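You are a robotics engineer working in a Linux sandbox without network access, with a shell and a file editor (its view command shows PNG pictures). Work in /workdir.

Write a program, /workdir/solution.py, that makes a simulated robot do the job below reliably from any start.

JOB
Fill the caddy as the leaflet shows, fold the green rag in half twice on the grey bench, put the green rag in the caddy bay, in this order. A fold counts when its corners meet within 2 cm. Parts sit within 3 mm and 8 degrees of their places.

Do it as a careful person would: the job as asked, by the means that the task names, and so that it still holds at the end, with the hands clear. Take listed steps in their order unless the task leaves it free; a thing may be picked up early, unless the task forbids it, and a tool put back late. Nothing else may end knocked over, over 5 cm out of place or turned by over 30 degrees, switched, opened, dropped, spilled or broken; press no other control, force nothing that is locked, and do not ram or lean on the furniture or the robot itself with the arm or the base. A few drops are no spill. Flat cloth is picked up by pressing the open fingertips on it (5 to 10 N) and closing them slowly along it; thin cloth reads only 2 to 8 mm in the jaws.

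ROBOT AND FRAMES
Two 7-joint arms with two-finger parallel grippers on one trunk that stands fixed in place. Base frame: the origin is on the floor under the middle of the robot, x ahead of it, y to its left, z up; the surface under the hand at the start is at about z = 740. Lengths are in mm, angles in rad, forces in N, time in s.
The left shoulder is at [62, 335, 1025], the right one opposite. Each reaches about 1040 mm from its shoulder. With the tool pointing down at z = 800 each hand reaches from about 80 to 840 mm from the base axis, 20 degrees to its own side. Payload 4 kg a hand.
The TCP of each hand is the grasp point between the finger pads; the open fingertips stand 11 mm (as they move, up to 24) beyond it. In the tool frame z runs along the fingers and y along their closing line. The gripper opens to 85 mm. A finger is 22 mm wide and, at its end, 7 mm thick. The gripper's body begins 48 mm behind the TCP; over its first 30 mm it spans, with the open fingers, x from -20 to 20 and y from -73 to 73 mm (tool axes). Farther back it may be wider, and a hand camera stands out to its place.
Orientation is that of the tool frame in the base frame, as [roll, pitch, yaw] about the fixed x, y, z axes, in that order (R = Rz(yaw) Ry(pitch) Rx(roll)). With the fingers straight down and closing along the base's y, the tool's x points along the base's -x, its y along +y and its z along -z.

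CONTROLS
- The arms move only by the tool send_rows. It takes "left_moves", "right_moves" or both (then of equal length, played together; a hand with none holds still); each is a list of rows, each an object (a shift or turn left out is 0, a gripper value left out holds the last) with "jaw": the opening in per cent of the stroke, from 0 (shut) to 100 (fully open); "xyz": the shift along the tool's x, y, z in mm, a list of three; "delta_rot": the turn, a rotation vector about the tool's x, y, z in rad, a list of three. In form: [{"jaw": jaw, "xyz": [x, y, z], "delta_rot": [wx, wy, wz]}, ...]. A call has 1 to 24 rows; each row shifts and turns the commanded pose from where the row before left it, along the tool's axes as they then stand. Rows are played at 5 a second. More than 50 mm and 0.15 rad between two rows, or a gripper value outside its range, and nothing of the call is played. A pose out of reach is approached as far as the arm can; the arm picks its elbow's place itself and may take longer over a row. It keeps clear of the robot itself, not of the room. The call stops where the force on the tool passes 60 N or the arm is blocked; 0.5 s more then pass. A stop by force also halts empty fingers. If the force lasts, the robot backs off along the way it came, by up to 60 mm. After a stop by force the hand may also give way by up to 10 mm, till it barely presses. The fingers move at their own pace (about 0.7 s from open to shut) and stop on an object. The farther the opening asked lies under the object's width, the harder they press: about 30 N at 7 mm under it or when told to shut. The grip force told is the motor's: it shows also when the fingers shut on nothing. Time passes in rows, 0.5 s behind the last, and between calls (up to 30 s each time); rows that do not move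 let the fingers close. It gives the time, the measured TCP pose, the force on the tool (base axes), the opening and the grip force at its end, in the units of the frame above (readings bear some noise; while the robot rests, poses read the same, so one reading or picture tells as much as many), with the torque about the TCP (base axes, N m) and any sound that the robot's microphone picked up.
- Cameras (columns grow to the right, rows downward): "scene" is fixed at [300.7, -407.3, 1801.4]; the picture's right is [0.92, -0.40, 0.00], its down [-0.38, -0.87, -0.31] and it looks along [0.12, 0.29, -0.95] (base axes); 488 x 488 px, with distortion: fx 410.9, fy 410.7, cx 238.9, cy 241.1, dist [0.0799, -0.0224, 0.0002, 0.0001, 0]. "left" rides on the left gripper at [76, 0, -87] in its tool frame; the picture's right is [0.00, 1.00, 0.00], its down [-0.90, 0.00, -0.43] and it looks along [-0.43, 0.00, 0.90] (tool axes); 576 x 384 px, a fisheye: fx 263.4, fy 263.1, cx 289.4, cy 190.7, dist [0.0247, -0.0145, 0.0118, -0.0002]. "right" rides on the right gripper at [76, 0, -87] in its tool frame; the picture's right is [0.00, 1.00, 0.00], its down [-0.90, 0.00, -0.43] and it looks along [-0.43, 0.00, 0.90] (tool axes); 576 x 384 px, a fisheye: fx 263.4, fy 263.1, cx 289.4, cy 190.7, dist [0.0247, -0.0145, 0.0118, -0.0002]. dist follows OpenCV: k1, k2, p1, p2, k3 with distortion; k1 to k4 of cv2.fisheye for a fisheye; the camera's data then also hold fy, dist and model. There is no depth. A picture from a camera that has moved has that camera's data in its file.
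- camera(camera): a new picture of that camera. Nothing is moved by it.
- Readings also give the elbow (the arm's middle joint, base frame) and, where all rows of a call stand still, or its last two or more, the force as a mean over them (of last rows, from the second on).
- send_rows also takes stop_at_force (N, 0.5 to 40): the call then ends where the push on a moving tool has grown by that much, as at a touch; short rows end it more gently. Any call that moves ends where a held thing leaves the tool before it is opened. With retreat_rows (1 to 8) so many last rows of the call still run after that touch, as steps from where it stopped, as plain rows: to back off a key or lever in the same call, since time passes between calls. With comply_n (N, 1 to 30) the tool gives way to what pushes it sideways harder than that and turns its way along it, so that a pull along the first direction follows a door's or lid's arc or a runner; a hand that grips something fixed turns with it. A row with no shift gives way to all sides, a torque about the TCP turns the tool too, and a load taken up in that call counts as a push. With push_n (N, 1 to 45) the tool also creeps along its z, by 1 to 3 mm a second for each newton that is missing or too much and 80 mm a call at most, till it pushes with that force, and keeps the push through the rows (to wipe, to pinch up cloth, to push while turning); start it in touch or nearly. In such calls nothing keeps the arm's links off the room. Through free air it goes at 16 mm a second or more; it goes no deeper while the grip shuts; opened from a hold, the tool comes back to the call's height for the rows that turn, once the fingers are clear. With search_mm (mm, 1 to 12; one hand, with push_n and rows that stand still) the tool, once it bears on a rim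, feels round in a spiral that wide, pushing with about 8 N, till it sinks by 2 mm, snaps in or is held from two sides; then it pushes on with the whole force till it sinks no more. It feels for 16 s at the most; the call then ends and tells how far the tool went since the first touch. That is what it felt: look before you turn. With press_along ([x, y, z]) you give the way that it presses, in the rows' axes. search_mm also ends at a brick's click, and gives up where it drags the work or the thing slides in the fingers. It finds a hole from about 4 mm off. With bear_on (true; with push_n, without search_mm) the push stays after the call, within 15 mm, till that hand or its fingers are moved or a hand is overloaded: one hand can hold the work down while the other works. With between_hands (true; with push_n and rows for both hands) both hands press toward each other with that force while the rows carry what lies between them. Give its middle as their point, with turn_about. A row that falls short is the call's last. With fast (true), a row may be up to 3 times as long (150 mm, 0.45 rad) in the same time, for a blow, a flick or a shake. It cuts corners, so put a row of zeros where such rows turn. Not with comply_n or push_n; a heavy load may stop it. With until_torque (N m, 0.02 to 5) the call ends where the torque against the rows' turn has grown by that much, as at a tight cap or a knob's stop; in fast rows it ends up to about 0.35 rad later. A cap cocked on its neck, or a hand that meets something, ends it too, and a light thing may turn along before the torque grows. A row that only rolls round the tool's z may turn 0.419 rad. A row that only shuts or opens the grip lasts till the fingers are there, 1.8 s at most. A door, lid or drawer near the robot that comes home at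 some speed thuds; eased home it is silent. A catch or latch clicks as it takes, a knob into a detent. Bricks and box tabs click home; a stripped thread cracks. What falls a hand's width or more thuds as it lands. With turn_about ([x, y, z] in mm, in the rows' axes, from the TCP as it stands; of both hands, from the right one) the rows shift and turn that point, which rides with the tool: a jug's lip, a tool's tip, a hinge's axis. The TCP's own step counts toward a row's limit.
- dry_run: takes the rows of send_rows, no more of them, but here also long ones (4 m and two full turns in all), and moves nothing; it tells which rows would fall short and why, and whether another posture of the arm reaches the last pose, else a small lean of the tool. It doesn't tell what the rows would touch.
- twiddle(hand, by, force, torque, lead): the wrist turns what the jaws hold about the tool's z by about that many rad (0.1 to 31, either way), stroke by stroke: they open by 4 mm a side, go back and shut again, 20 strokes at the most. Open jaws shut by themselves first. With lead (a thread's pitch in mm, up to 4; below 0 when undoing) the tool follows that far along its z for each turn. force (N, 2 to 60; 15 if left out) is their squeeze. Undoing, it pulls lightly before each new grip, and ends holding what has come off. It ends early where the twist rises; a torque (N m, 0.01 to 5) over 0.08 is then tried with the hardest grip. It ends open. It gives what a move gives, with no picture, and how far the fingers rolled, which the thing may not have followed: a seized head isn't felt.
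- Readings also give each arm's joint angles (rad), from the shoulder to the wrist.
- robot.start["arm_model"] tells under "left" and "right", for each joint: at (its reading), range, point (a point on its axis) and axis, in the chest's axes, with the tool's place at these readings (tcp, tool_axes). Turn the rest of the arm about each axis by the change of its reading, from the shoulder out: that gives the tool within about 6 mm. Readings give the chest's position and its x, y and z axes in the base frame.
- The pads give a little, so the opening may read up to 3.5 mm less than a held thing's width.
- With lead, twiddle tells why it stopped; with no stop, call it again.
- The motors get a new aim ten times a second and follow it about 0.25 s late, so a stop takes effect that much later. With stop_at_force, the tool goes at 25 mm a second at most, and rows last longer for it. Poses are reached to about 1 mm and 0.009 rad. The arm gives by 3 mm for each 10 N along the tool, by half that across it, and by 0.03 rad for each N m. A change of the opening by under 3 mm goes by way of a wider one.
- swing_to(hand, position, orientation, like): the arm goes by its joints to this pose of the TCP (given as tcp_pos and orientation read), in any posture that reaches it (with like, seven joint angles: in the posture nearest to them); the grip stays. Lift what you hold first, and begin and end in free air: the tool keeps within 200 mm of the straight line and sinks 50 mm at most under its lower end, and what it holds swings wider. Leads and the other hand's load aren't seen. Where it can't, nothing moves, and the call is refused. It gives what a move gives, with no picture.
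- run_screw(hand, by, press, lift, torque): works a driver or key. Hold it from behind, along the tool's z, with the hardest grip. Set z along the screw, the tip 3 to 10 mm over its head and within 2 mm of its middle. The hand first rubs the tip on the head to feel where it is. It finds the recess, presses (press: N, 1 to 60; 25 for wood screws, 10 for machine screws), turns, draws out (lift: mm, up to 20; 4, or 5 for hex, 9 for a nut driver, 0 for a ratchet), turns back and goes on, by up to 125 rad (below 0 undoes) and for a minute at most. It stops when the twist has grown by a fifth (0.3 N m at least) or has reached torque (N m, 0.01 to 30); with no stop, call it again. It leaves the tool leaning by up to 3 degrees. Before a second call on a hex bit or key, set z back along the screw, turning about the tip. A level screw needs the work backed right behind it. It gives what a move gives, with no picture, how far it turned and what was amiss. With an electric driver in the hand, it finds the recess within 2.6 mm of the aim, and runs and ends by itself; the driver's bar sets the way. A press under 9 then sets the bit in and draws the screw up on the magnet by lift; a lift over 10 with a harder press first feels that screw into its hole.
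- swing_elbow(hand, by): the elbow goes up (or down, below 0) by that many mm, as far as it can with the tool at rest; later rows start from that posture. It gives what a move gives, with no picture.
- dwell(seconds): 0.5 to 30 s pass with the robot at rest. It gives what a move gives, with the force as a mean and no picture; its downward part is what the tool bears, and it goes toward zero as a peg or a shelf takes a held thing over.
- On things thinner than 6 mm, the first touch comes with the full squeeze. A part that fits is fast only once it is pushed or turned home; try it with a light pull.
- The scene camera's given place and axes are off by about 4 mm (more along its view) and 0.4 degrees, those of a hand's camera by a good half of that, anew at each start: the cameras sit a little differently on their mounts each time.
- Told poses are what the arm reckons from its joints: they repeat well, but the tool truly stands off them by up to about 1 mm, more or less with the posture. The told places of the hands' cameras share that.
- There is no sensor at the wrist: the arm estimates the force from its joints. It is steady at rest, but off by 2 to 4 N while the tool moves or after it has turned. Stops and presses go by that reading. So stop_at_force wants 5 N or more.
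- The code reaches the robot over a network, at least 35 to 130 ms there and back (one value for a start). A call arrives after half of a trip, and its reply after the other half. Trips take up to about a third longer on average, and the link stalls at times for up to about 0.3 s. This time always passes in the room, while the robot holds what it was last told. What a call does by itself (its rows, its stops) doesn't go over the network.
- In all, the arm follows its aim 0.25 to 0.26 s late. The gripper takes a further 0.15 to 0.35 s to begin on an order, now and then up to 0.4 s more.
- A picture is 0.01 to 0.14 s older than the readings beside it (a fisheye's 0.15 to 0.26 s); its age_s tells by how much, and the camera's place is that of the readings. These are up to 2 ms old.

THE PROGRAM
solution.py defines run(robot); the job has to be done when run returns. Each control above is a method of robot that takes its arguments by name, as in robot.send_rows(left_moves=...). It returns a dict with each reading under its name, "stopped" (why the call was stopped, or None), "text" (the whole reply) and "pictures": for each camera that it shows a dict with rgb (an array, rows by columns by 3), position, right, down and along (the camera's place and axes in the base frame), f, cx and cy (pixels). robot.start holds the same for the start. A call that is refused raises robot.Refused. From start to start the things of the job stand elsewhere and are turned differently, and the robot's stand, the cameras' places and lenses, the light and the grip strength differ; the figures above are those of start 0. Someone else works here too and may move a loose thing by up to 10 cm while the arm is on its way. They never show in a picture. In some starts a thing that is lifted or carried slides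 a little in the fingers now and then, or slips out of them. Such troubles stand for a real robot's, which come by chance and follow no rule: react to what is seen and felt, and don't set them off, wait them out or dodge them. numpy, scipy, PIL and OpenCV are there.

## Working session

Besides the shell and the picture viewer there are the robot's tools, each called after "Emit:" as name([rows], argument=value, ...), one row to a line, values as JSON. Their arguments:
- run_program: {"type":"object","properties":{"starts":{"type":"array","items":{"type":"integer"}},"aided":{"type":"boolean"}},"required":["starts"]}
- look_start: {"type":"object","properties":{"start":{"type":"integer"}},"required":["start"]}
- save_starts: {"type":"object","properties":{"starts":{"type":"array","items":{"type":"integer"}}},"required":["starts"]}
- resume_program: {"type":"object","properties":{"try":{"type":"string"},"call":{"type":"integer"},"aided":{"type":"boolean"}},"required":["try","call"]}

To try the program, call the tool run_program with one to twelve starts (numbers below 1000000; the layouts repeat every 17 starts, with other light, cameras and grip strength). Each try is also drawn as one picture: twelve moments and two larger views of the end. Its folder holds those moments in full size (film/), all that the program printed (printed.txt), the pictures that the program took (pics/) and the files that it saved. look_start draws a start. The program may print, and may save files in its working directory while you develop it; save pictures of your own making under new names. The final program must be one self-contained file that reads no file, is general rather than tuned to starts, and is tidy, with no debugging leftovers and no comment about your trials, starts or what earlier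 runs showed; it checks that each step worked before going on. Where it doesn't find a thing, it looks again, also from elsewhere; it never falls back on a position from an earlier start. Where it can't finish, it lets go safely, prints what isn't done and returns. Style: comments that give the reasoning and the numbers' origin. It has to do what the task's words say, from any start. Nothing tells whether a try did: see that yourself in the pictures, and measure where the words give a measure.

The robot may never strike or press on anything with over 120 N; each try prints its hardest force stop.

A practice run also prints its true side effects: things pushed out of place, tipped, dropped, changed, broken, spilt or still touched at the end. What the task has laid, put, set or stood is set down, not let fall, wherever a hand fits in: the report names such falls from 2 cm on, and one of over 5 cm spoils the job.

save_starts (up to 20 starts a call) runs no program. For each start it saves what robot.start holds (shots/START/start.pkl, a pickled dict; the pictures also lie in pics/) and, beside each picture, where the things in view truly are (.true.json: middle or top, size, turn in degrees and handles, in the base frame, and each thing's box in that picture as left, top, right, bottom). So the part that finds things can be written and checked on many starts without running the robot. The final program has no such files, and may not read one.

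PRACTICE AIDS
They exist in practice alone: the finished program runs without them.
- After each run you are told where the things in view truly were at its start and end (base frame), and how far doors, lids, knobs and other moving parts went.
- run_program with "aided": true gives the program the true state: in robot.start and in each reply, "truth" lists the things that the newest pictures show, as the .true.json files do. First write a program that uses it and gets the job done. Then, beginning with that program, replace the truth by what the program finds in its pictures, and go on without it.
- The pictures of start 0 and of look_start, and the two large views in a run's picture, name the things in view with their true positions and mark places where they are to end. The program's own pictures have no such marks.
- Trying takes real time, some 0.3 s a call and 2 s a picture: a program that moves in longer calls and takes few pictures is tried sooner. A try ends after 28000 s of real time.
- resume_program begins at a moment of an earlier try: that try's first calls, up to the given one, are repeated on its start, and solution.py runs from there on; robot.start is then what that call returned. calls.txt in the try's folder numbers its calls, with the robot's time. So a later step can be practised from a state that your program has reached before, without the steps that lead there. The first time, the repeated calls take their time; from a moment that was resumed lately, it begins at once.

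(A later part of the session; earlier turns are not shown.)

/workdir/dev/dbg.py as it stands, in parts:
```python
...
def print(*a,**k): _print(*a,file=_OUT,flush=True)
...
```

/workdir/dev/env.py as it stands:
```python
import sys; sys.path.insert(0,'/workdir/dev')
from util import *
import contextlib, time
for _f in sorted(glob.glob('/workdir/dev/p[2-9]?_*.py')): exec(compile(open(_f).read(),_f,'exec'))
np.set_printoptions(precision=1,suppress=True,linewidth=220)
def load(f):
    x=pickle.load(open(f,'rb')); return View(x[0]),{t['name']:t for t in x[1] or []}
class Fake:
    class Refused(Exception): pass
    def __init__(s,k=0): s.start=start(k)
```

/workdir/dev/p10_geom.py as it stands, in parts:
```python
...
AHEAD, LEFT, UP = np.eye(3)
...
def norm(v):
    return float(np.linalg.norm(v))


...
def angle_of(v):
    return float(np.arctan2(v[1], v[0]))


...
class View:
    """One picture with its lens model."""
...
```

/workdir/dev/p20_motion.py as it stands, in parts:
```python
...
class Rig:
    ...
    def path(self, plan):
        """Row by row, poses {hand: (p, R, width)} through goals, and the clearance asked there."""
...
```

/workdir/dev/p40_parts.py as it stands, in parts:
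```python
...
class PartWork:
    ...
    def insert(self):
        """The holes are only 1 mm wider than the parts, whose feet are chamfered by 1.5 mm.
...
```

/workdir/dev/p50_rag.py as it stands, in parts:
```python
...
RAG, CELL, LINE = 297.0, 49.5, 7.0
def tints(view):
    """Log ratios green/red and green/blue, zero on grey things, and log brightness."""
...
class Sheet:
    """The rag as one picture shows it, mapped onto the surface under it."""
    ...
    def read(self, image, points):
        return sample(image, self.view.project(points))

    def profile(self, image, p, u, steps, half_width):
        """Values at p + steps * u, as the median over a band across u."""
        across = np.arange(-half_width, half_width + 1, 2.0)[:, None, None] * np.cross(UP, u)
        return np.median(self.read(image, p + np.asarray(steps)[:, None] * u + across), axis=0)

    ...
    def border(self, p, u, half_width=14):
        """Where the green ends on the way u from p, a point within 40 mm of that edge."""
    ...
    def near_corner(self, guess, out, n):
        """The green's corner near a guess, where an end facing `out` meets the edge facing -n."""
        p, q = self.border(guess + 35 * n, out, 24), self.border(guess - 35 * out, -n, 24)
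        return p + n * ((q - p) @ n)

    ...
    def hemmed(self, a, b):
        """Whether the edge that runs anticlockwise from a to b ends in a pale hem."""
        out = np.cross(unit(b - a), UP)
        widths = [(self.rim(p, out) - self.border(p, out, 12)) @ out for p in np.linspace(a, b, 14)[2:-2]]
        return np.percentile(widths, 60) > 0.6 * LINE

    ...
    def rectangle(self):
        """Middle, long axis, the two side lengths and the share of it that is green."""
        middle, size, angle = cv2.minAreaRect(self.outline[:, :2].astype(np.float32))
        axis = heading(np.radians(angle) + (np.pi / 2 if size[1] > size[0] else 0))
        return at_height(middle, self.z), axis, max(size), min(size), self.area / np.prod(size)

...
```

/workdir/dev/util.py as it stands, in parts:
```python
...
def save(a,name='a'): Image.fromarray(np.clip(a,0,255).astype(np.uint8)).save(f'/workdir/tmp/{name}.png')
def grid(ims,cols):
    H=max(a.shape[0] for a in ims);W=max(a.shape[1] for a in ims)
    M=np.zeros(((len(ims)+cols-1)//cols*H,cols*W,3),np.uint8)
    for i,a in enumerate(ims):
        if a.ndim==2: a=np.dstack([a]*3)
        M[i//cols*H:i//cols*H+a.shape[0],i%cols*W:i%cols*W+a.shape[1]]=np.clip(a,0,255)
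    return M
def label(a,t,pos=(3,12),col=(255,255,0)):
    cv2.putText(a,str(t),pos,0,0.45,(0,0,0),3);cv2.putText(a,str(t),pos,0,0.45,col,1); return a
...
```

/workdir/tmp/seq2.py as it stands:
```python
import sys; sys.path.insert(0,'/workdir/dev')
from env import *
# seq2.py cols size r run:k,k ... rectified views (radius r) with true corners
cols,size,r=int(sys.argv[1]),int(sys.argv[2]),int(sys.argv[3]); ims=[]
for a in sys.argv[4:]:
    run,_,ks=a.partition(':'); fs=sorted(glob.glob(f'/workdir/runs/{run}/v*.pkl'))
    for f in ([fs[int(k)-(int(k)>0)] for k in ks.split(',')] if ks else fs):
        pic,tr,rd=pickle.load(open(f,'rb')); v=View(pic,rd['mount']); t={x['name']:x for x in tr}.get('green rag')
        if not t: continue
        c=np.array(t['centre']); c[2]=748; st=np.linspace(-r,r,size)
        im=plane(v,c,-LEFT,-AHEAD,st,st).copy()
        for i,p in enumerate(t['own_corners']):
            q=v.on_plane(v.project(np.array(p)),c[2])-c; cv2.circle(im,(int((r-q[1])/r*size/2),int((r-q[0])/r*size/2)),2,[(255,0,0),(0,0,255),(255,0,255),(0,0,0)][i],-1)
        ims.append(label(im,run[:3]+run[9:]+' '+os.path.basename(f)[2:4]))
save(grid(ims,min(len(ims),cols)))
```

```bash
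cd /workdir; cat > tmp/draw2.py <<'E'
import json,glob,sys,re,numpy as np
np.set_printoptions(precision=0,suppress=True)
rows=[]
for d in sorted(glob.glob(f'/workdir/runs/{sys.argv[1]}_start*')):
    L={r['n']:r for r in map(json.loads,open(d+'/log.jsonl'))}
    def C(r):
        t=[t for t in r.get('truth') or [] if t['name']=='green rag']; return np.array(t[0]['own_corners']) if t else None
    pin=None
    for l in open(d+'/out.txt'):
        m=re.match(r'\[(\d+) v\d+ t=\d+\] pinch \S+ L w(\S+) c(\d)@(\d+)$',l)
        if m: pin=m.groups()
        m=re.match(r'\[(\d+) v\d+ t=\d+\] drawn (\w)(\d+)',l)
        if not m: continue
        n=int(m[1]); n0=int(pin[0])
        k=max(range(n0,n),key=lambda i:L[i]['left_tcp_pos'][2]); a=C(L[k]); p=np.array(L[k]['left_tcp_pos'])-[0,0,24]
        if a is None: continue
        b=C(L[n]); q=np.array(L[n]['left_tcp_pos']); held=int(pin[2]); low=a[:,2].argmin()
        rows.append((m[2],int(p[2]-a[low,2]),int(m[3]),float(pin[1]),int(pin[3]),(low-held)%4,int(p[2]-740),np.sort(p[2]-a[:,2]).astype(int).tolist(),d[18:]+':'+str(n)))
for r in sorted(rows): print(*r)
E
python3 tmp/draw2.py 055
```

```text
B 140 66 4.0 102 3 401 [68, 100, 109, 140] start3:126
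B 146 85 3.2 96 3 399 [74, 85, 98, 146] start10:152
B 183 126 3.6 18 2 400 [14, 49, 59, 183] start11:35
B 204 210 2.8 30 1 400 [-31, 35, 166, 204] start14:203
B 206 153 4.1 16 2 400 [54, 119, 154, 206] start11:17
B 223 189 3.2 24 0 400 [-28, 18, 106, 223] start7:44
B 235 155 2.7 72 2 399 [78, 84, 212, 235] start7:103
B 235 172 2.8 26 3 401 [7, 48, 196, 235] start12:36
B 238 227 2.9 23 0 401 [56, 122, 219, 238] start6:206
B 250 169 2.1 13 2 401 [-17, 4, 246, 250] start0:186
B 250 202 6.3 27 2 400 [28, 148, 149, 250] start8:132
B 252 229 2.9 17 2 401 [-12, -5, 210, 252] start0:29
B 253 248 5.6 16 1 401 [19, 82, 158, 253] start8:75
B 265 338 2.4 33 1 399 [-1, 27, 209, 265] start6:37
B 268 217 4.5 31 1 400 [50, 87, 202, 268] start12:51
B 272 145 3.7 80 3 400 [84, 85, 247, 272] start13:150
B 279 266 2.4 17 1 400 [24, 162, 206, 279] start5:113
B 280 189 6.3 17 2 400 [19, 135, 182, 280] start8:16
B 296 285 2.4 54 2 400 [79, 165, 261, 296] start1:62
B 297 258 2.4 78 0 402 [84, 133, 255, 297] start3:141
B 302 270 2.4 100 3 400 [102, 138, 283, 302] start1:173
B 306 201 2.1 63 2 399 [53, 187, 221, 306] start8:116
B 309 186 2.4 48 2 400 [-6, 185, 216, 309] start7:29
B 315 251 3.2 39 2 399 [-9, 196, 202, 315] start12:137
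B 317 183 2.8 41 2 399 [-27, 167, 223, 317] start11:133
B 318 253 2.0 43 2 400 [-27, 169, 201, 318] start5:98
B 320 219 2.8 32 3 399 [34, 115, 232, 320] start8:162
B 334 367 3.2 39 2 399 [-10, 187, 209, 334] start0:74
B 336 335 2.0 30 2 401 [27, 219, 235, 336] start5:192
B 341 209 1.9 34 2 401 [29, 228, 232, 341] start7:90
B 344 293 2.5 44 2 400 [-22, 231, 236, 344] start0:57
B 350 360 2.4 18 2 399 [-15, 222, 246, 350] start1:188
B 353 363 2.4 46 2 401 [-18, 221, 253, 353] start7:150
B 370 331 2.0 36 2 399 [-17, 245, 255, 370] start14:50
B 372 300 3.6 32 0 398 [-16, 226, 246, 372] start14:130
B 372 326 2.0 37 3 399 [-19, 250, 255, 372] start5:49
E 143 60 2.7 26 1 400 [-20, 41, 110, 143] start5:16
E 156 224 3.1 95 1 402 [101, 142, 142, 156] start8:221
E 164 201 15.6 37 2 401 [25, 83, 156, 164] start1:17
E 202 174 3.6 56 2 401 [0, 120, 172, 202] start6:16
E 206 225 2.0 12 2 400 [15, 30, 184, 206] start12:66
E 216 164 6.8 44 0 400 [46, 61, 172, 216] start3:17
E 219 141 7.6 34 1 400 [-30, 71, 92, 219] start10:15
E 222 237 6.8 27 1 401 [-3, 21, 198, 222] start12:81
E 228 132 2.8 37 3 400 [25, 35, 217, 228] start13:133
E 228 157 4.0 31 1 400 [-8, 7, 127, 228] start14:15
E 232 107 7.1 24 1 401 [-14, 14, 121, 232] start13:16
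E 235 138 4.0 20 1 400 [-29, 5, 151, 235] start12:16
E 238 187 3.2 34 2 401 [20, 145, 198, 238] start0:16
E 238 279 2.1 44 2 399 [0, 191, 198, 238] start13:35
E 249 292 4.0 32 2 399 [-6, 65, 200, 249] start1:32
E 261 247 5.1 32 1 400 [8, 77, 208, 261] start10:41
E 262 273 2.5 24 2 401 [-13, -13, 260, 262] start0:171
E 265 221 2.0 30 1 400 [-18, 10, 253, 265] start11:78
E 265 267 4.0 65 1 399 [43, 76, 222, 265] start0:201
E 267 297 2.4 40 2 399 [32, 161, 195, 267] start5:34
E 274 170 3.8 53 2 401 [46, 148, 214, 274] start8:103
E 275 263 2.5 5 2 401 [3, 26, 238, 275] start10:182
E 276 262 3.1 38 2 400 [-18, 177, 182, 276] start8:30
E 276 318 2.3 30 2 400 [34, 179, 189, 276] start13:165
E 277 276 4.1 15 1 401 [34, 55, 227, 277] start11:63
E 278 209 3.6 53 2 400 [51, 67, 225, 278] start11:48
E 281 202 3.2 54 2 400 [38, 103, 239, 281] start11:149
E 281 255 3.2 102 1 400 [83, 106, 281, 281] start11:94
E 283 272 2.4 106 2 400 [77, 126, 250, 283] start7:135
E 286 303 4.0 21 2 400 [5, 175, 249, 286] start6:177
E 287 261 4.0 40 2 399 [-11, 185, 202, 287] start6:192
E 289 255 4.4 39 2 401 [-4, 155, 233, 289] start1:47
E 293 311 2.7 45 2 400 [30, 184, 222, 293] start5:134
E 294 258 2.5 80 1 400 [89, 143, 240, 294] start10:167
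E 295 276 2.5 41 3 400 [70, 139, 233, 295] start10:195
E 296 276 1.9 39 3 401 [90, 106, 291, 296] start7:118
E 296 294 3.2 14 3 400 [35, 161, 220, 296] start7:77
E 296 295 2.1 31 1 399 [33, 181, 234, 296] start8:177
E 296 308 2.9 43 2 399 [8, 203, 207, 296] start0:44
E 297 218 10.8 39 1 400 [-18, 118, 195, 297] start7:16
E 297 311 4.9 34 2 400 [-32, 149, 242, 297] start8:58
E 298 271 2.8 52 2 400 [44, 143, 238, 298] start12:98
E 299 297 3.6 34 2 399 [-18, 137, 164, 299] start14:218
E 300 245 2.1 34 2 401 [-14, 46, 259, 300] start8:147
E 300 275 5.6 39 2 399 [20, 156, 220, 300] start14:35
E 306 340 6.0 53 2 400 [-14, 170, 182, 306] start13:198
E 312 341 2.5 40 2 401 [0, 119, 178, 312] start12:155
E 316 240 2.8 41 2 401 [-18, 141, 203, 316] start12:124
E 321 287 2.1 30 2 401 [22, 218, 220, 321] start8:90
E 324 233 2.8 44 2 401 [-28, 215, 222, 324] start8:43
E 324 307 2.0 37 2 400 [-10, 150, 251, 324] start5:177
E 326 254 2.4 37 2 400 [-16, 181, 203, 326] start11:120
E 327 202 2.0 36 2 401 [-16, 194, 211, 327] start14:188
E 331 307 2.9 39 2 399 [-1, 203, 226, 331] start10:56
E 333 261 2.8 35 3 400 [-29, 213, 213, 333] start12:111
E 335 337 2.4 37 2 399 [-10, 215, 229, 335] start14:233
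E 336 299 2.1 47 2 399 [-2, 228, 242, 336] start8:208
E 337 324 2.0 38 2 401 [18, 225, 240, 337] start1:79
E 339 274 2.0 13 3 399 [0, 239, 258, 339] start11:107
E 340 333 2.4 40 2 401 [-22, 217, 230, 340] start8:236
E 346 343 2.8 26 2 400 [-11, 194, 201, 346] start3:32
E 346 350 2.1 28 2 401 [9, 206, 251, 346] start0:216
E 347 333 2.4 42 2 401 [-13, 227, 237, 347] start3:156
E 349 353 5.5 34 2 400 [-6, 208, 237, 349] start13:180
E 350 291 2.4 39 2 400 [-19, 184, 241, 350] start8:193
E 353 275 2.4 29 2 400 [20, 224, 237, 353] start7:59
E 358 327 2.4 42 2 401 [-10, 223, 252, 358] start11:176
E 363 295 1.9 16 2 400 [-1, 207, 262, 363] start6:163
E 376 333 2.0 33 2 400 [-19, 243, 254, 376] start14:145
```

```bash
cd /workdir; cat > tmp/swing.py <<'E'
import json,glob,sys,re,numpy as np
for d in sorted(glob.glob(f'/workdir/runs/{sys.argv[1]}_start*')):
    L=list(map(json.loads,open(d+'/log.jsonl')))
    def C(r):
        t=[t for t in r.get('truth') or [] if t['name']=='green rag']; return np.array(t[0]['own_corners']) if t else None
    for i,r in enumerate(L):
        if r['args'].get('fast'):
            out=[]
            for k in (i-1,i,i+1):
                a=C(L[k]); p=np.array(L[k]['left_tcp_pos'])-[0,0,24]
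                out.append(None if a is None else (p[2]-a[:,2]).astype(int).tolist())
            print(d[18:],r['n'],out, round(np.linalg.norm(np.array(r['left_tcp_pos'])-r['right_tcp_pos'])))
E
python3 tmp/swing.py 055; python3 tmp/seq2.py 5 280 260 055_start8:1,2,3,4,5,6,7,8,9,10,11,12,13,14,15,16,17,18,19,20
```

```text
start0 102 [[223, 216, -9, -13], [223, 217, -10, -13], [26, 26, -10, -14]] 201
start0 120 [[13, 19, 243, 241], [14, 19, 242, 242], [15, 18, 23, 26]] 259
start0 229 [[16, 65, 183, 214], [14, 69, 181, 208], [16, 33, 34, 50]] 329
start0 246 [[11, 149, 198, 21], [11, 151, 194, 19], [11, 26, 26, 14]] 214
start1 107 [[230, 24, 10, 243], [229, 25, 8, 242], [27, 22, 12, 27]] 225
start1 216 [[12, 234, 255, -6], [13, 235, 255, -6], [14, 26, 26, -6]] 227
start10 69 [[20, 140, -2, 191], [16, 132, -2, 193], [-13, 24, -2, 24]] 336
start10 86 [[242, 224, -7, 18], [241, 223, -7, 17], [25, 25, -6, 18]] 232
start12 199 [[240, 241, 11, 19], [240, 240, 10, 19], [26, 23, 11, 19]] 260
start13 48 [[0, 182, 12, 163], [0, 177, 9, 158], [1, 67, 15, 46]] 262
start13 65 [[-4, 15, 237, 193], [-3, 10, 232, 195], [-5, 12, 120, 79]] 236
start13 83 [[239, 242, 18, 17], [239, 242, 18, 17], [149, 139, 17, 13]] 268
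start13 211 [[6, 159, -14, 148], [7, 156, -14, 149], [7, 61, -13, 43]] 296
start13 228 [[241, 20, -11, 0], [239, 19, -11, -2], [124, 18, -11, -2]] 190
start14 63 [[214, -17, 122, 92], [213, -17, 121, 93], [54, -16, 35, 34]] 281
start14 173 [[-14, 249, -9, -17], [-16, 247, -10, -16], [-12, 55, -6, -16]] 202
start14 246 [[146, 26, 177, -9], [145, 26, 176, -9], [36, 25, 36, -8]] 323
start3 76 [[13, 19, 243, 238], [13, 19, 242, 239], [11, 15, 21, 23]] 262
start5 62 [[139, 91, 179, -14], [140, 91, 177, -13], [33, 34, 34, -14]] 290
start5 205 [[156, 71, 162, 23], [152, 69, 162, 22], [35, 29, 31, 20]] 282
start6 113 [[1, 18, 241, 228], [2, 18, 240, 228], [-1, 20, 23, 25]] 215
start6 147 [[5, 19, 241, 237], [4, 20, 241, 235], [5, 20, 22, 25]] 212
start7 178 [[0, 4, 238, 230], [0, 1, 237, 230], [-1, 5, 89, 83]] 230
start7 196 [[236, 240, 12, 18], [235, 241, 14, 18], [90, 73, 11, 18]] 263
```

View /workdir/tmp/a.png

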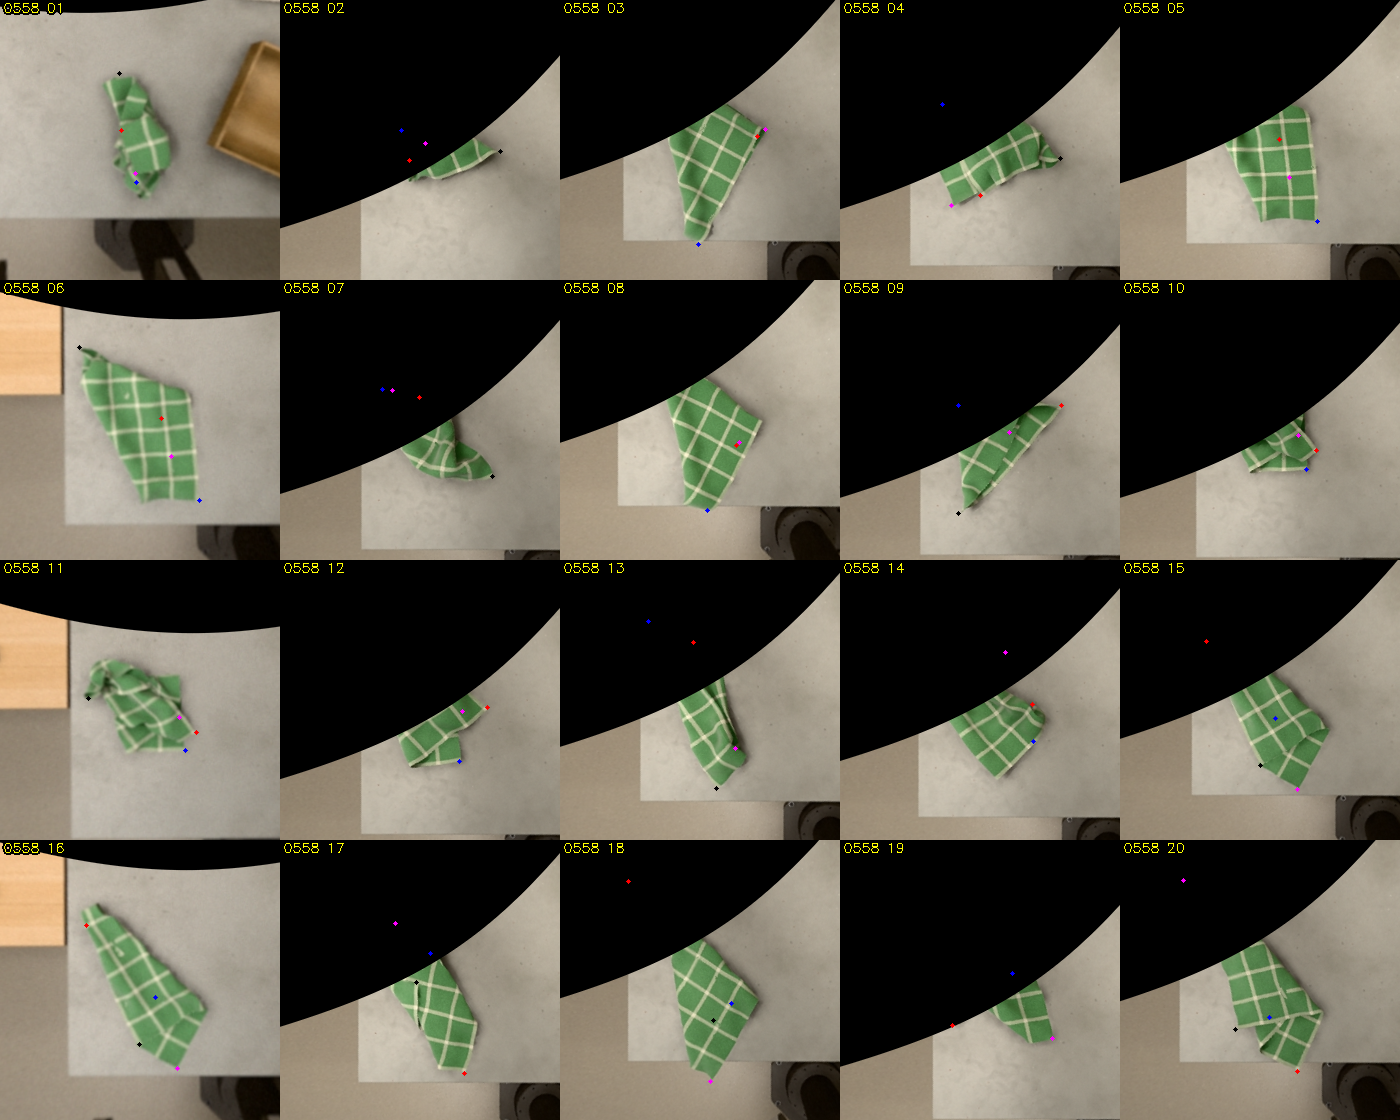

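```bash
cd /workdir; cat dev/env.py; sed -n 285,300p dev/p50_rag.py; cat > tmp/aim.py <<'E'
import sys; sys.path.insert(0,'/workdir/dev')
from env import *
import json,re
np.set_printoptions(precision=0,suppress=True,linewidth=200)
for d in sorted(glob.glob(f'/workdir/runs/{sys.argv[1]}_start*')):
    L={r['n']:r for r in map(json.loads,open(d+'/log.jsonl'))}
    C=lambda r: np.array([t for t in r['truth'] if t['name']=='green rag'][0]['own_corners'])
    txt=open(d+'/out.txt').read()
    for m in re.finditer(r'\[(\d+) v(\d+) t=\d+\] HALF.*\n\[(\d+) v\d+ t=\d+\] OVER jut (\d+) (\S+)\n\[(\d+) v(\d+) t=\d+\] held.*\n\[(\d+) v',txt):
        n0,v0,n1,jut,w,n2,v2,n3=m.groups(); n0,n1,n2,n3=map(int,(n0,n1,n2,n3))
        pic,tr,rd=pickle.load(open(glob.glob(f'{d}/v{int(v0):03d}*')[0],'rb')); s=Sheet(View(pic,rd['mount']))
        middle,axis,*_=s.rectangle(); e=axis*np.sign(axis[1]); n=np.cross(e,UP)
        free=s.near_corner(middle-RAG/2*e-RAG/4*n,-e,n); hem=s.hemmed(free+5*n,free+115*n)
        c=C(L[n0]); o=np.argsort(c[:,1]); fix,mov=o[:2],o[2:]
        print(d[14:],'e',round(angle_of(e),2),'hem',int(hem),'true fixed - green',(c[fix]-free)@e,'jut',jut,'w',w)
        for k,name in ((n1,'grip'),(n1+1,'top'),(n2,'held')):
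            r=L[k]; R=Rotation.from_euler('xyz',r['left_orientation']).as_matrix(); tip=np.array(r['left_tcp_pos'])+24.5*R[:,2]; c=C(r)
            print('   ',name,'depth',-(c[mov]-tip)@R[:,2],'side',(c[mov]-tip)@R[:,0],'fixed-tip',(c[fix]-tip)@e,'mov-tip',(c[mov]-tip)@e, 'planned depth',round(RAG-hem*LINE-(tip-free)@e) if name=='grip' else '')
        c=C(L[n3]); print('    off',(c[fix]-tip)@e,(c[mov]-tip)@e)
E
export OMP_NUM_THREADS=1; python3 tmp/aim.py 055
```

```text
import sys; sys.path.insert(0,'/workdir/dev')
from util import *
import contextlib, time
for _f in sorted(glob.glob('/workdir/dev/p[2-9]?_*.py')): exec(compile(open(_f).read(),_f,'exec'))
np.set_printoptions(precision=1,suppress=True,linewidth=220)
def load(f):
    x=pickle.load(open(f,'rb')); return View(x[0]),{t['name']:t for t in x[1] or []}
class Fake:
    class Refused(Exception): pass
    def __init__(s,k=0): s.start=start(k)
        self.tries = 0  # how often it may yet be hung from its near edge

    # The free part of the bench: left of the caddy, and not too near the left shoulder.
    near = property(lambda self: max(self.site.front + 35, 330))
    low = property(lambda self: self.site.caddy.left)
    high = property(lambda self: self.site.left)
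    mid = property(lambda self: min(self.low + 235, (self.low + self.high) / 2 + 5))
    # In front of the bench, where cloth can hang; the robot's own stand ends at x = 165.
    brink = property(lambda self: max(self.site.front - 45, 178))

    # -- moves

    def look_down(self, hand, x, y, distance, side=0.0, z=BENCH + 2):
        goal = hand.aim(np.array([x, y, BENCH]), distance, side)
        try:
            hand.go(hand.shifted(UP * max(900 - hand.tip[2], 0), jaw=60), goal)
055_start0 e 1.57 hem 0 true fixed - green [-9. -4.] jut 38 w 3.6
    grip depth [23. 30.] side [-44. -49.] fixed-tip [-270. -265.] mov-tip [22. 24.] planned depth 34
    top depth [24. 29.] side [-44. -48.] fixed-tip [-155. -149.] mov-tip [ 2. -5.] planned depth 
    held depth [25. 28.] side [-43. -46.] fixed-tip [-32. -27.] mov-tip [-21. -30.] planned depth 
    off [-32. -27.] [-25. -33.]
055_start1 e 1.62 hem 0 true fixed - green [2. 4.] jut 26 w 3.6
    grip depth [22. 25.] side [-39. -48.] fixed-tip [-271. -270.] mov-tip [21. 17.] planned depth 21
    top depth [23. 24.] side [-40. -44.] fixed-tip [-138. -136.] mov-tip [ -1. -11.] planned depth 
    held depth [24. 23.] side [-38. -43.] fixed-tip [-22. -19.] mov-tip [-19. -25.] planned depth 
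    off [-22. -19.] [-25. -28.]
055_start10 e 1.57 hem 0 true fixed - green [-14.  -8.] jut 36 w 3.2
    grip depth [17. 23.] side [-46. -45.] fixed-tip [-278. -273.] mov-tip [16. 16.] planned depth 31
    top depth [14. 20.] side [-47. -47.] fixed-tip [-158. -153.] mov-tip [-1. -4.] planned depth 
    held depth [14. 18.] side [-46. -45.] fixed-tip [-30. -25.] mov-tip [-14. -23.] planned depth 
    off [-30. -24.] [-14. -25.]
055_start13 e 1.57 hem 0 true fixed - green [-3.  4.] jut 26 w 3.2
    grip depth [18. 22.] side [-51. -53.] fixed-tip [-275. -268.] mov-tip [22. 21.] planned depth 22
    top depth [17. 22.] side [-49. -53.] fixed-tip [-145. -138.] mov-tip [16.  3.] planned depth 
    held depth [14. 17.] side [-51. -48.] fixed-tip [-24. -17.] mov-tip [-18. -28.] planned depth 
    off [-24. -17.] [-18. -29.]
055_start14 e 1.57 hem 1 true fixed - green [-4. -2.] jut 21 w 2.4
    grip depth [19. 20.] side [-44. -49.] fixed-tip [-276. -275.] mov-tip [20. 18.] planned depth 16
    top depth [19. 18.] side [-43. -48.] fixed-tip [-133. -131.] mov-tip [  1. -10.] planned depth 
    held depth [19. 15.] side [-43. -48.] fixed-tip [-2. -1.] mov-tip [-16. -17.] planned depth 
    off [-2. -2.] [-19. -20.]
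055_start3 e 1.57 hem 1 true fixed - green [-18. -10.] jut 33 w 3.6
    grip depth [15. 22.] side [-47. -50.] fixed-tip [-277. -269.] mov-tip [19. 22.] planned depth 29
    top depth [16. 23.] side [-46. -50.] fixed-tip [-148. -139.] mov-tip [14. -6.] planned depth 
    held depth [16. 22.] side [-48. -47.] fixed-tip [-32. -26.] mov-tip [-10. -27.] planned depth 
    off [-32. -26.] [-13. -27.]
```

```bash
cd /workdir; export OMP_NUM_THREADS=1; python3 tmp/seq2.py 3 460 175 055_start0:11 055_start1:11 055_start3:7 055_start10:9 055_start13:8 055_start14:8; python3 - <<'E'
import sys; sys.path.insert(0,'/workdir/dev')
from env import *
ims=[]
for r,k in ((0,12),(1,12),(3,8),(10,10),(13,9),(14,9)):
    pic,tr,rd=pickle.load(open(glob.glob(f'/workdir/runs/055_start{r}/v{k:03d}*')[0],'rb')); ims.append(label(pic['rgb'].copy(),str(r)))
from PIL import Image
Image.fromarray(grid(ims,3)).save('/workdir/tmp/b.png')
E
```

```text
(no output)
```

View /workdir/tmp/a.png

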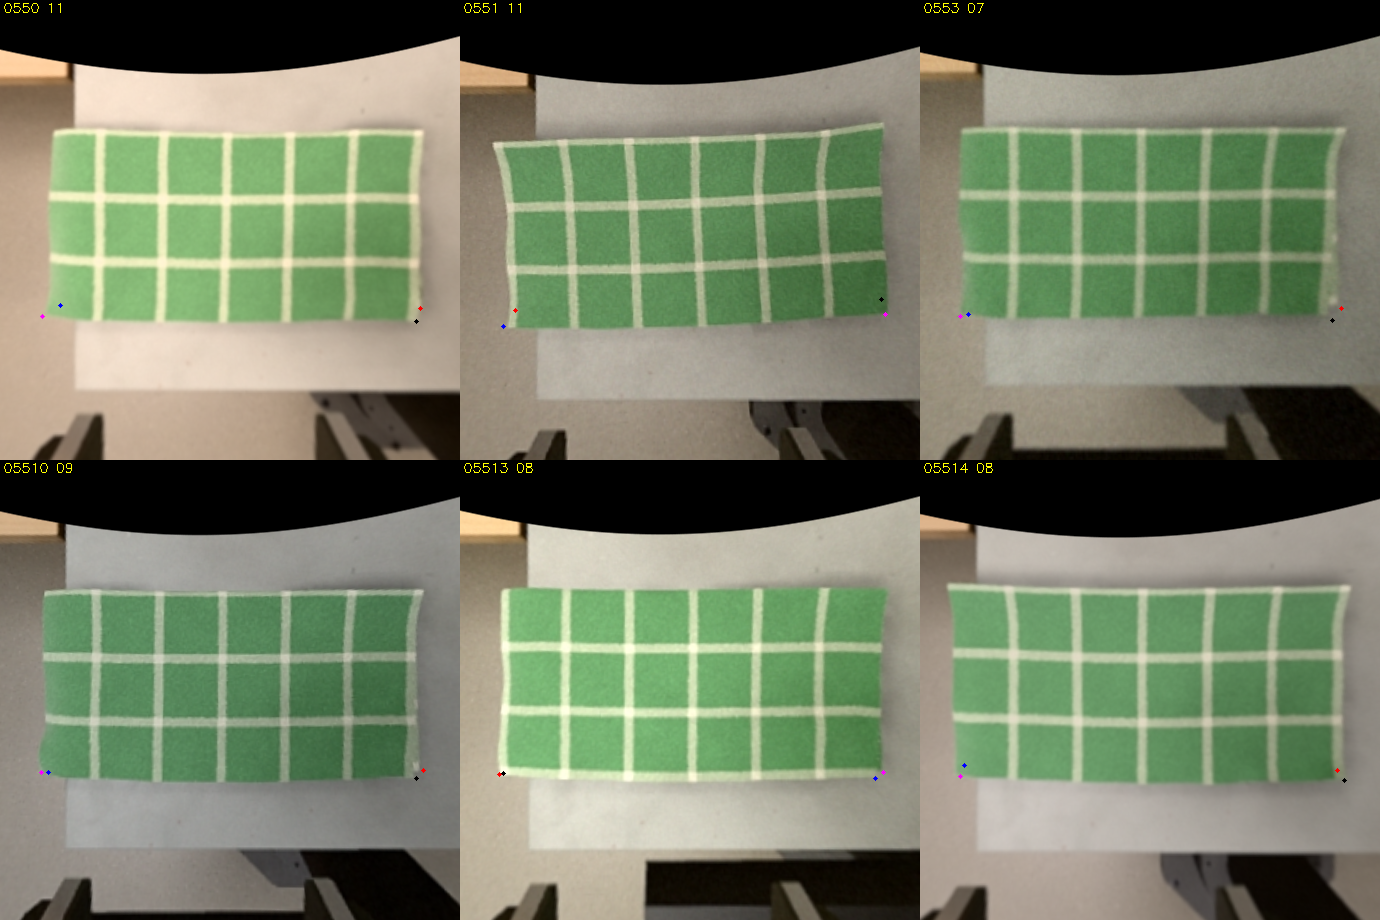

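View /workdir/tmp/b.png

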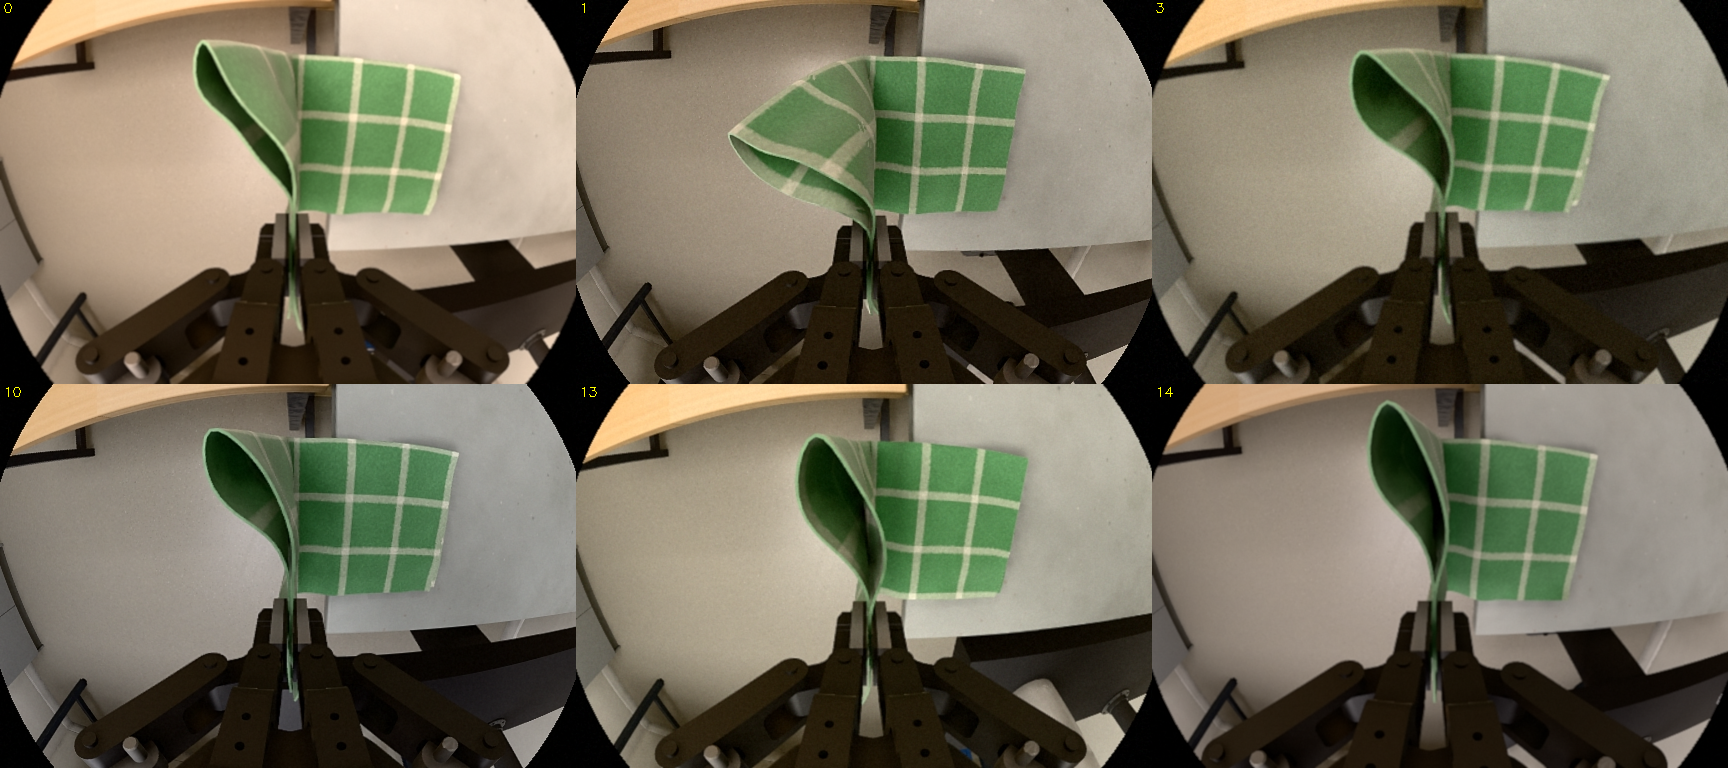

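```bash
cd /workdir; export OMP_NUM_THREADS=1; cat > tmp/hem.py <<'E'
import sys; sys.path.insert(0,'/workdir/dev')
from env import *
import json,re
import matplotlib
E
python3 -c "import matplotlib" ; cat > tmp/hem.py <<'E'
import sys; sys.path.insert(0,'/workdir/dev')
from env import *
import json,re
np.set_printoptions(precision=2,suppress=True,linewidth=220)
data=[]
for d in sorted(glob.glob('/workdir/runs/05[1-5]_start*')):
    txt=open(d+'/out.txt').read()
    for m in re.finditer(r'\[(\d+) v(\d+) t=\d+\] HALF',txt):
        pic,tr,rd=pickle.load(open(glob.glob(f'{d}/v{int(m[2]):03d}*')[0],'rb')); v=View(pic,rd['mount']); s=Sheet(v)
        c=np.array([t for t in tr if t['name']=='green rag'][0]['own_corners']); o=np.argsort(c[:,1]); truth=0 in o[:2]
        middle,axis,*_=s.rectangle(); e=axis*np.sign(axis[1]); n=np.cross(e,UP)
        free=s.near_corner(middle-RAG/2*e-RAG/4*n,-e,n)
        a,b,g=tints(v); steps=np.arange(-6,18.1,2)
        P=[]
        for x in np.arange(20,121,10):
            p=s.border(free+x*n,-e,12); P.append([s.profile(im,p,-e,steps,5) for im in (a,b,g)])
        P=np.median(P,axis=0); P-=P[:,-2:].mean(1)[:,None]
        lines=s.read(s.green,s.points); pale=lines<np.percentile(lines,8); gr=lines>np.percentile(lines,40)
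        lv=[(np.median(s.read(im,s.points)[pale]),np.median(s.read(im,s.points)[gr])) for im in (a,b)]
        print(d[14:],int(truth),int(s.hemmed(free+5*n,free+115*n)),np.array(lv).ravel(),'a',P[0,3:9],'b',P[1,3:9],'g',P[2,3:9])
E
python3 tmp/hem.py | sort -k2,2
```

```text
051_start10 0 0 [0.12 0.47 0.09 0.32] a [ 0.28  0.11  0.02 -0.   -0.    0.  ] b [ 0.25  0.1   0.02 -0.   -0.    0.  ] g [-0.08 -0.09 -0.11 -0.1  -0.08 -0.05]
051_start12 0 0 [0.12 0.46 0.08 0.31] a [ 0.27  0.11  0.03  0.    0.   -0.  ] b [ 0.23  0.1   0.02 -0.   -0.   -0.  ] g [-0.07 -0.07 -0.07 -0.06 -0.05 -0.03]
051_start14 0 0 [0.13 0.46 0.09 0.31] a [ 0.25  0.11  0.03  0.   -0.   -0.  ] b [0.22 0.1  0.03 0.01 0.   0.  ] g [-0.06 -0.1  -0.12 -0.12 -0.1  -0.06]
052_start1 0 0 [0.13 0.46 0.07 0.31] a [ 0.27  0.11  0.03  0.    0.   -0.  ] b [ 0.25  0.1   0.01 -0.   -0.01 -0.01] g [-0.11 -0.08 -0.08 -0.06 -0.05 -0.04]
052_start5 0 0 [0.13 0.51 0.08 0.35] a [0.29 0.11 0.03 0.   0.   0.  ] b [0.27 0.1  0.02 0.   0.   0.  ] g [-0.09 -0.1  -0.13 -0.12 -0.07 -0.06]
053_start0 0 0 [0.13 0.44 0.08 0.3 ] a [0.24 0.11 0.03 0.01 0.   0.  ] b [0.23 0.11 0.03 0.01 0.   0.  ] g [-0.1  -0.07 -0.08 -0.07 -0.05 -0.03]
053_start11 0 0 [0.13 0.45 0.07 0.31] a [ 0.25  0.12  0.04  0.01  0.   -0.  ] b [ 0.26  0.12  0.04  0.01  0.   -0.  ] g [-0.09 -0.09 -0.08 -0.08 -0.06 -0.04]
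053_start5 0 0 [0.13 0.52 0.08 0.37] a [ 0.3   0.09  0.02 -0.   -0.   -0.01] b [ 0.27  0.1   0.02  0.    0.   -0.  ] g [-0.09 -0.13 -0.13 -0.12 -0.1  -0.07]
054_start10 0 0 [0.12 0.48 0.09 0.33] a [ 0.29  0.1   0.02  0.   -0.    0.  ] b [ 0.27  0.1   0.02  0.   -0.   -0.  ] g [-0.15 -0.06 -0.06 -0.05 -0.04 -0.03]
054_start7 0 0 [0.14 0.5  0.08 0.36] a [ 0.27  0.12  0.04  0.01  0.   -0.  ] b [0.28 0.13 0.05 0.01 0.   0.  ] g [-0.11 -0.08 -0.08 -0.07 -0.06 -0.03]
054_start8 0 0 [0.14 0.47 0.08 0.32] a [ 0.25  0.12  0.04  0.01  0.   -0.  ] b [ 0.25  0.12  0.04  0.01  0.   -0.  ] g [-0.15 -0.12 -0.1  -0.09 -0.08 -0.05]
055_start1 0 0 [0.13 0.47 0.07 0.32] a [ 0.26  0.11  0.02 -0.   -0.   -0.  ] b [ 0.24  0.09  0.02 -0.   -0.   -0.  ] g [-0.11 -0.07 -0.09 -0.08 -0.07 -0.04]
055_start13 0 0 [0.12 0.46 0.08 0.32] a [ 0.26  0.11  0.02  0.   -0.   -0.  ] b [0.24 0.1  0.03 0.   0.   0.  ] g [-0.07 -0.1  -0.1  -0.1  -0.08 -0.06]
051_start11 1 0 [0.13 0.45 0.07 0.31] a [0.22 0.12 0.09 0.07 0.05 0.03] b [0.24 0.15 0.11 0.1  0.08 0.06] g [0.1  0.2  0.23 0.21 0.17 0.09]
051_start7 1 0 [0.13 0.49 0.08 0.35] a [0.23 0.13 0.09 0.06 0.04 0.02] b [0.25 0.17 0.12 0.1  0.07 0.04] g [ 0.08  0.17  0.19  0.13  0.05 -0.04]
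053_start1 1 0 [0.13 0.47 0.07 0.33] a [0.23 0.12 0.09 0.06 0.03 0.01] b [0.25 0.16 0.13 0.1  0.06 0.01] g [0.01 0.17 0.18 0.14 0.04 0.01]
053_start13 1 1 [0.12 0.45 0.09 0.33] a [0.21 0.12 0.08 0.06 0.04 0.02] b [0.24 0.15 0.12 0.1  0.07 0.04] g [ 0.15  0.27  0.29  0.25  0.13 -0.03]
054_start10 1 1 [0.13 0.48 0.09 0.33] a [0.24 0.12 0.08 0.06 0.05 0.03] b [0.24 0.15 0.12 0.11 0.08 0.05] g [0.04 0.18 0.19 0.17 0.1  0.04]
054_start13 1 0 [0.12 0.45 0.08 0.32] a [0.21 0.12 0.08 0.05 0.03 0.01] b [0.24 0.15 0.12 0.08 0.04 0.01] g [-0.03  0.11  0.12  0.11  0.05 -0.03]
054_start3 1 0 [0.13 0.46 0.08 0.33] a [0.22 0.12 0.08 0.06 0.04 0.02] b [0.25 0.16 0.13 0.11 0.07 0.05] g [0.05 0.17 0.19 0.17 0.11 0.02]
055_start0 1 0 [0.13 0.44 0.07 0.29] a [0.2  0.12 0.09 0.07 0.04 0.02] b [0.22 0.15 0.12 0.1  0.07 0.04] g [ 0.1   0.21  0.24  0.2   0.07 -0.05]
055_start10 1 0 [0.13 0.47 0.09 0.32] a [0.24 0.12 0.08 0.06 0.04 0.02] b [0.24 0.15 0.13 0.11 0.08 0.03] g [ 0.04  0.17  0.19  0.17  0.09 -0.  ]
055_start14 1 1 [0.13 0.46 0.09 0.31] a [0.22 0.12 0.08 0.06 0.04 0.02] b [0.23 0.15 0.12 0.1  0.07 0.03] g [ 0.07  0.18  0.21  0.19  0.08 -0.03]
055_start3 1 1 [0.13 0.47 0.08 0.33] a [0.23 0.13 0.09 0.07 0.06 0.03] b [0.25 0.16 0.13 0.11 0.09 0.05] g [0.04 0.16 0.19 0.2  0.13 0.07]Traceback (most recent call last):
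  File "<string>", line 1, in <module>
    import matplotlib
ModuleNotFoundError: No module named 'matplotlib'
```

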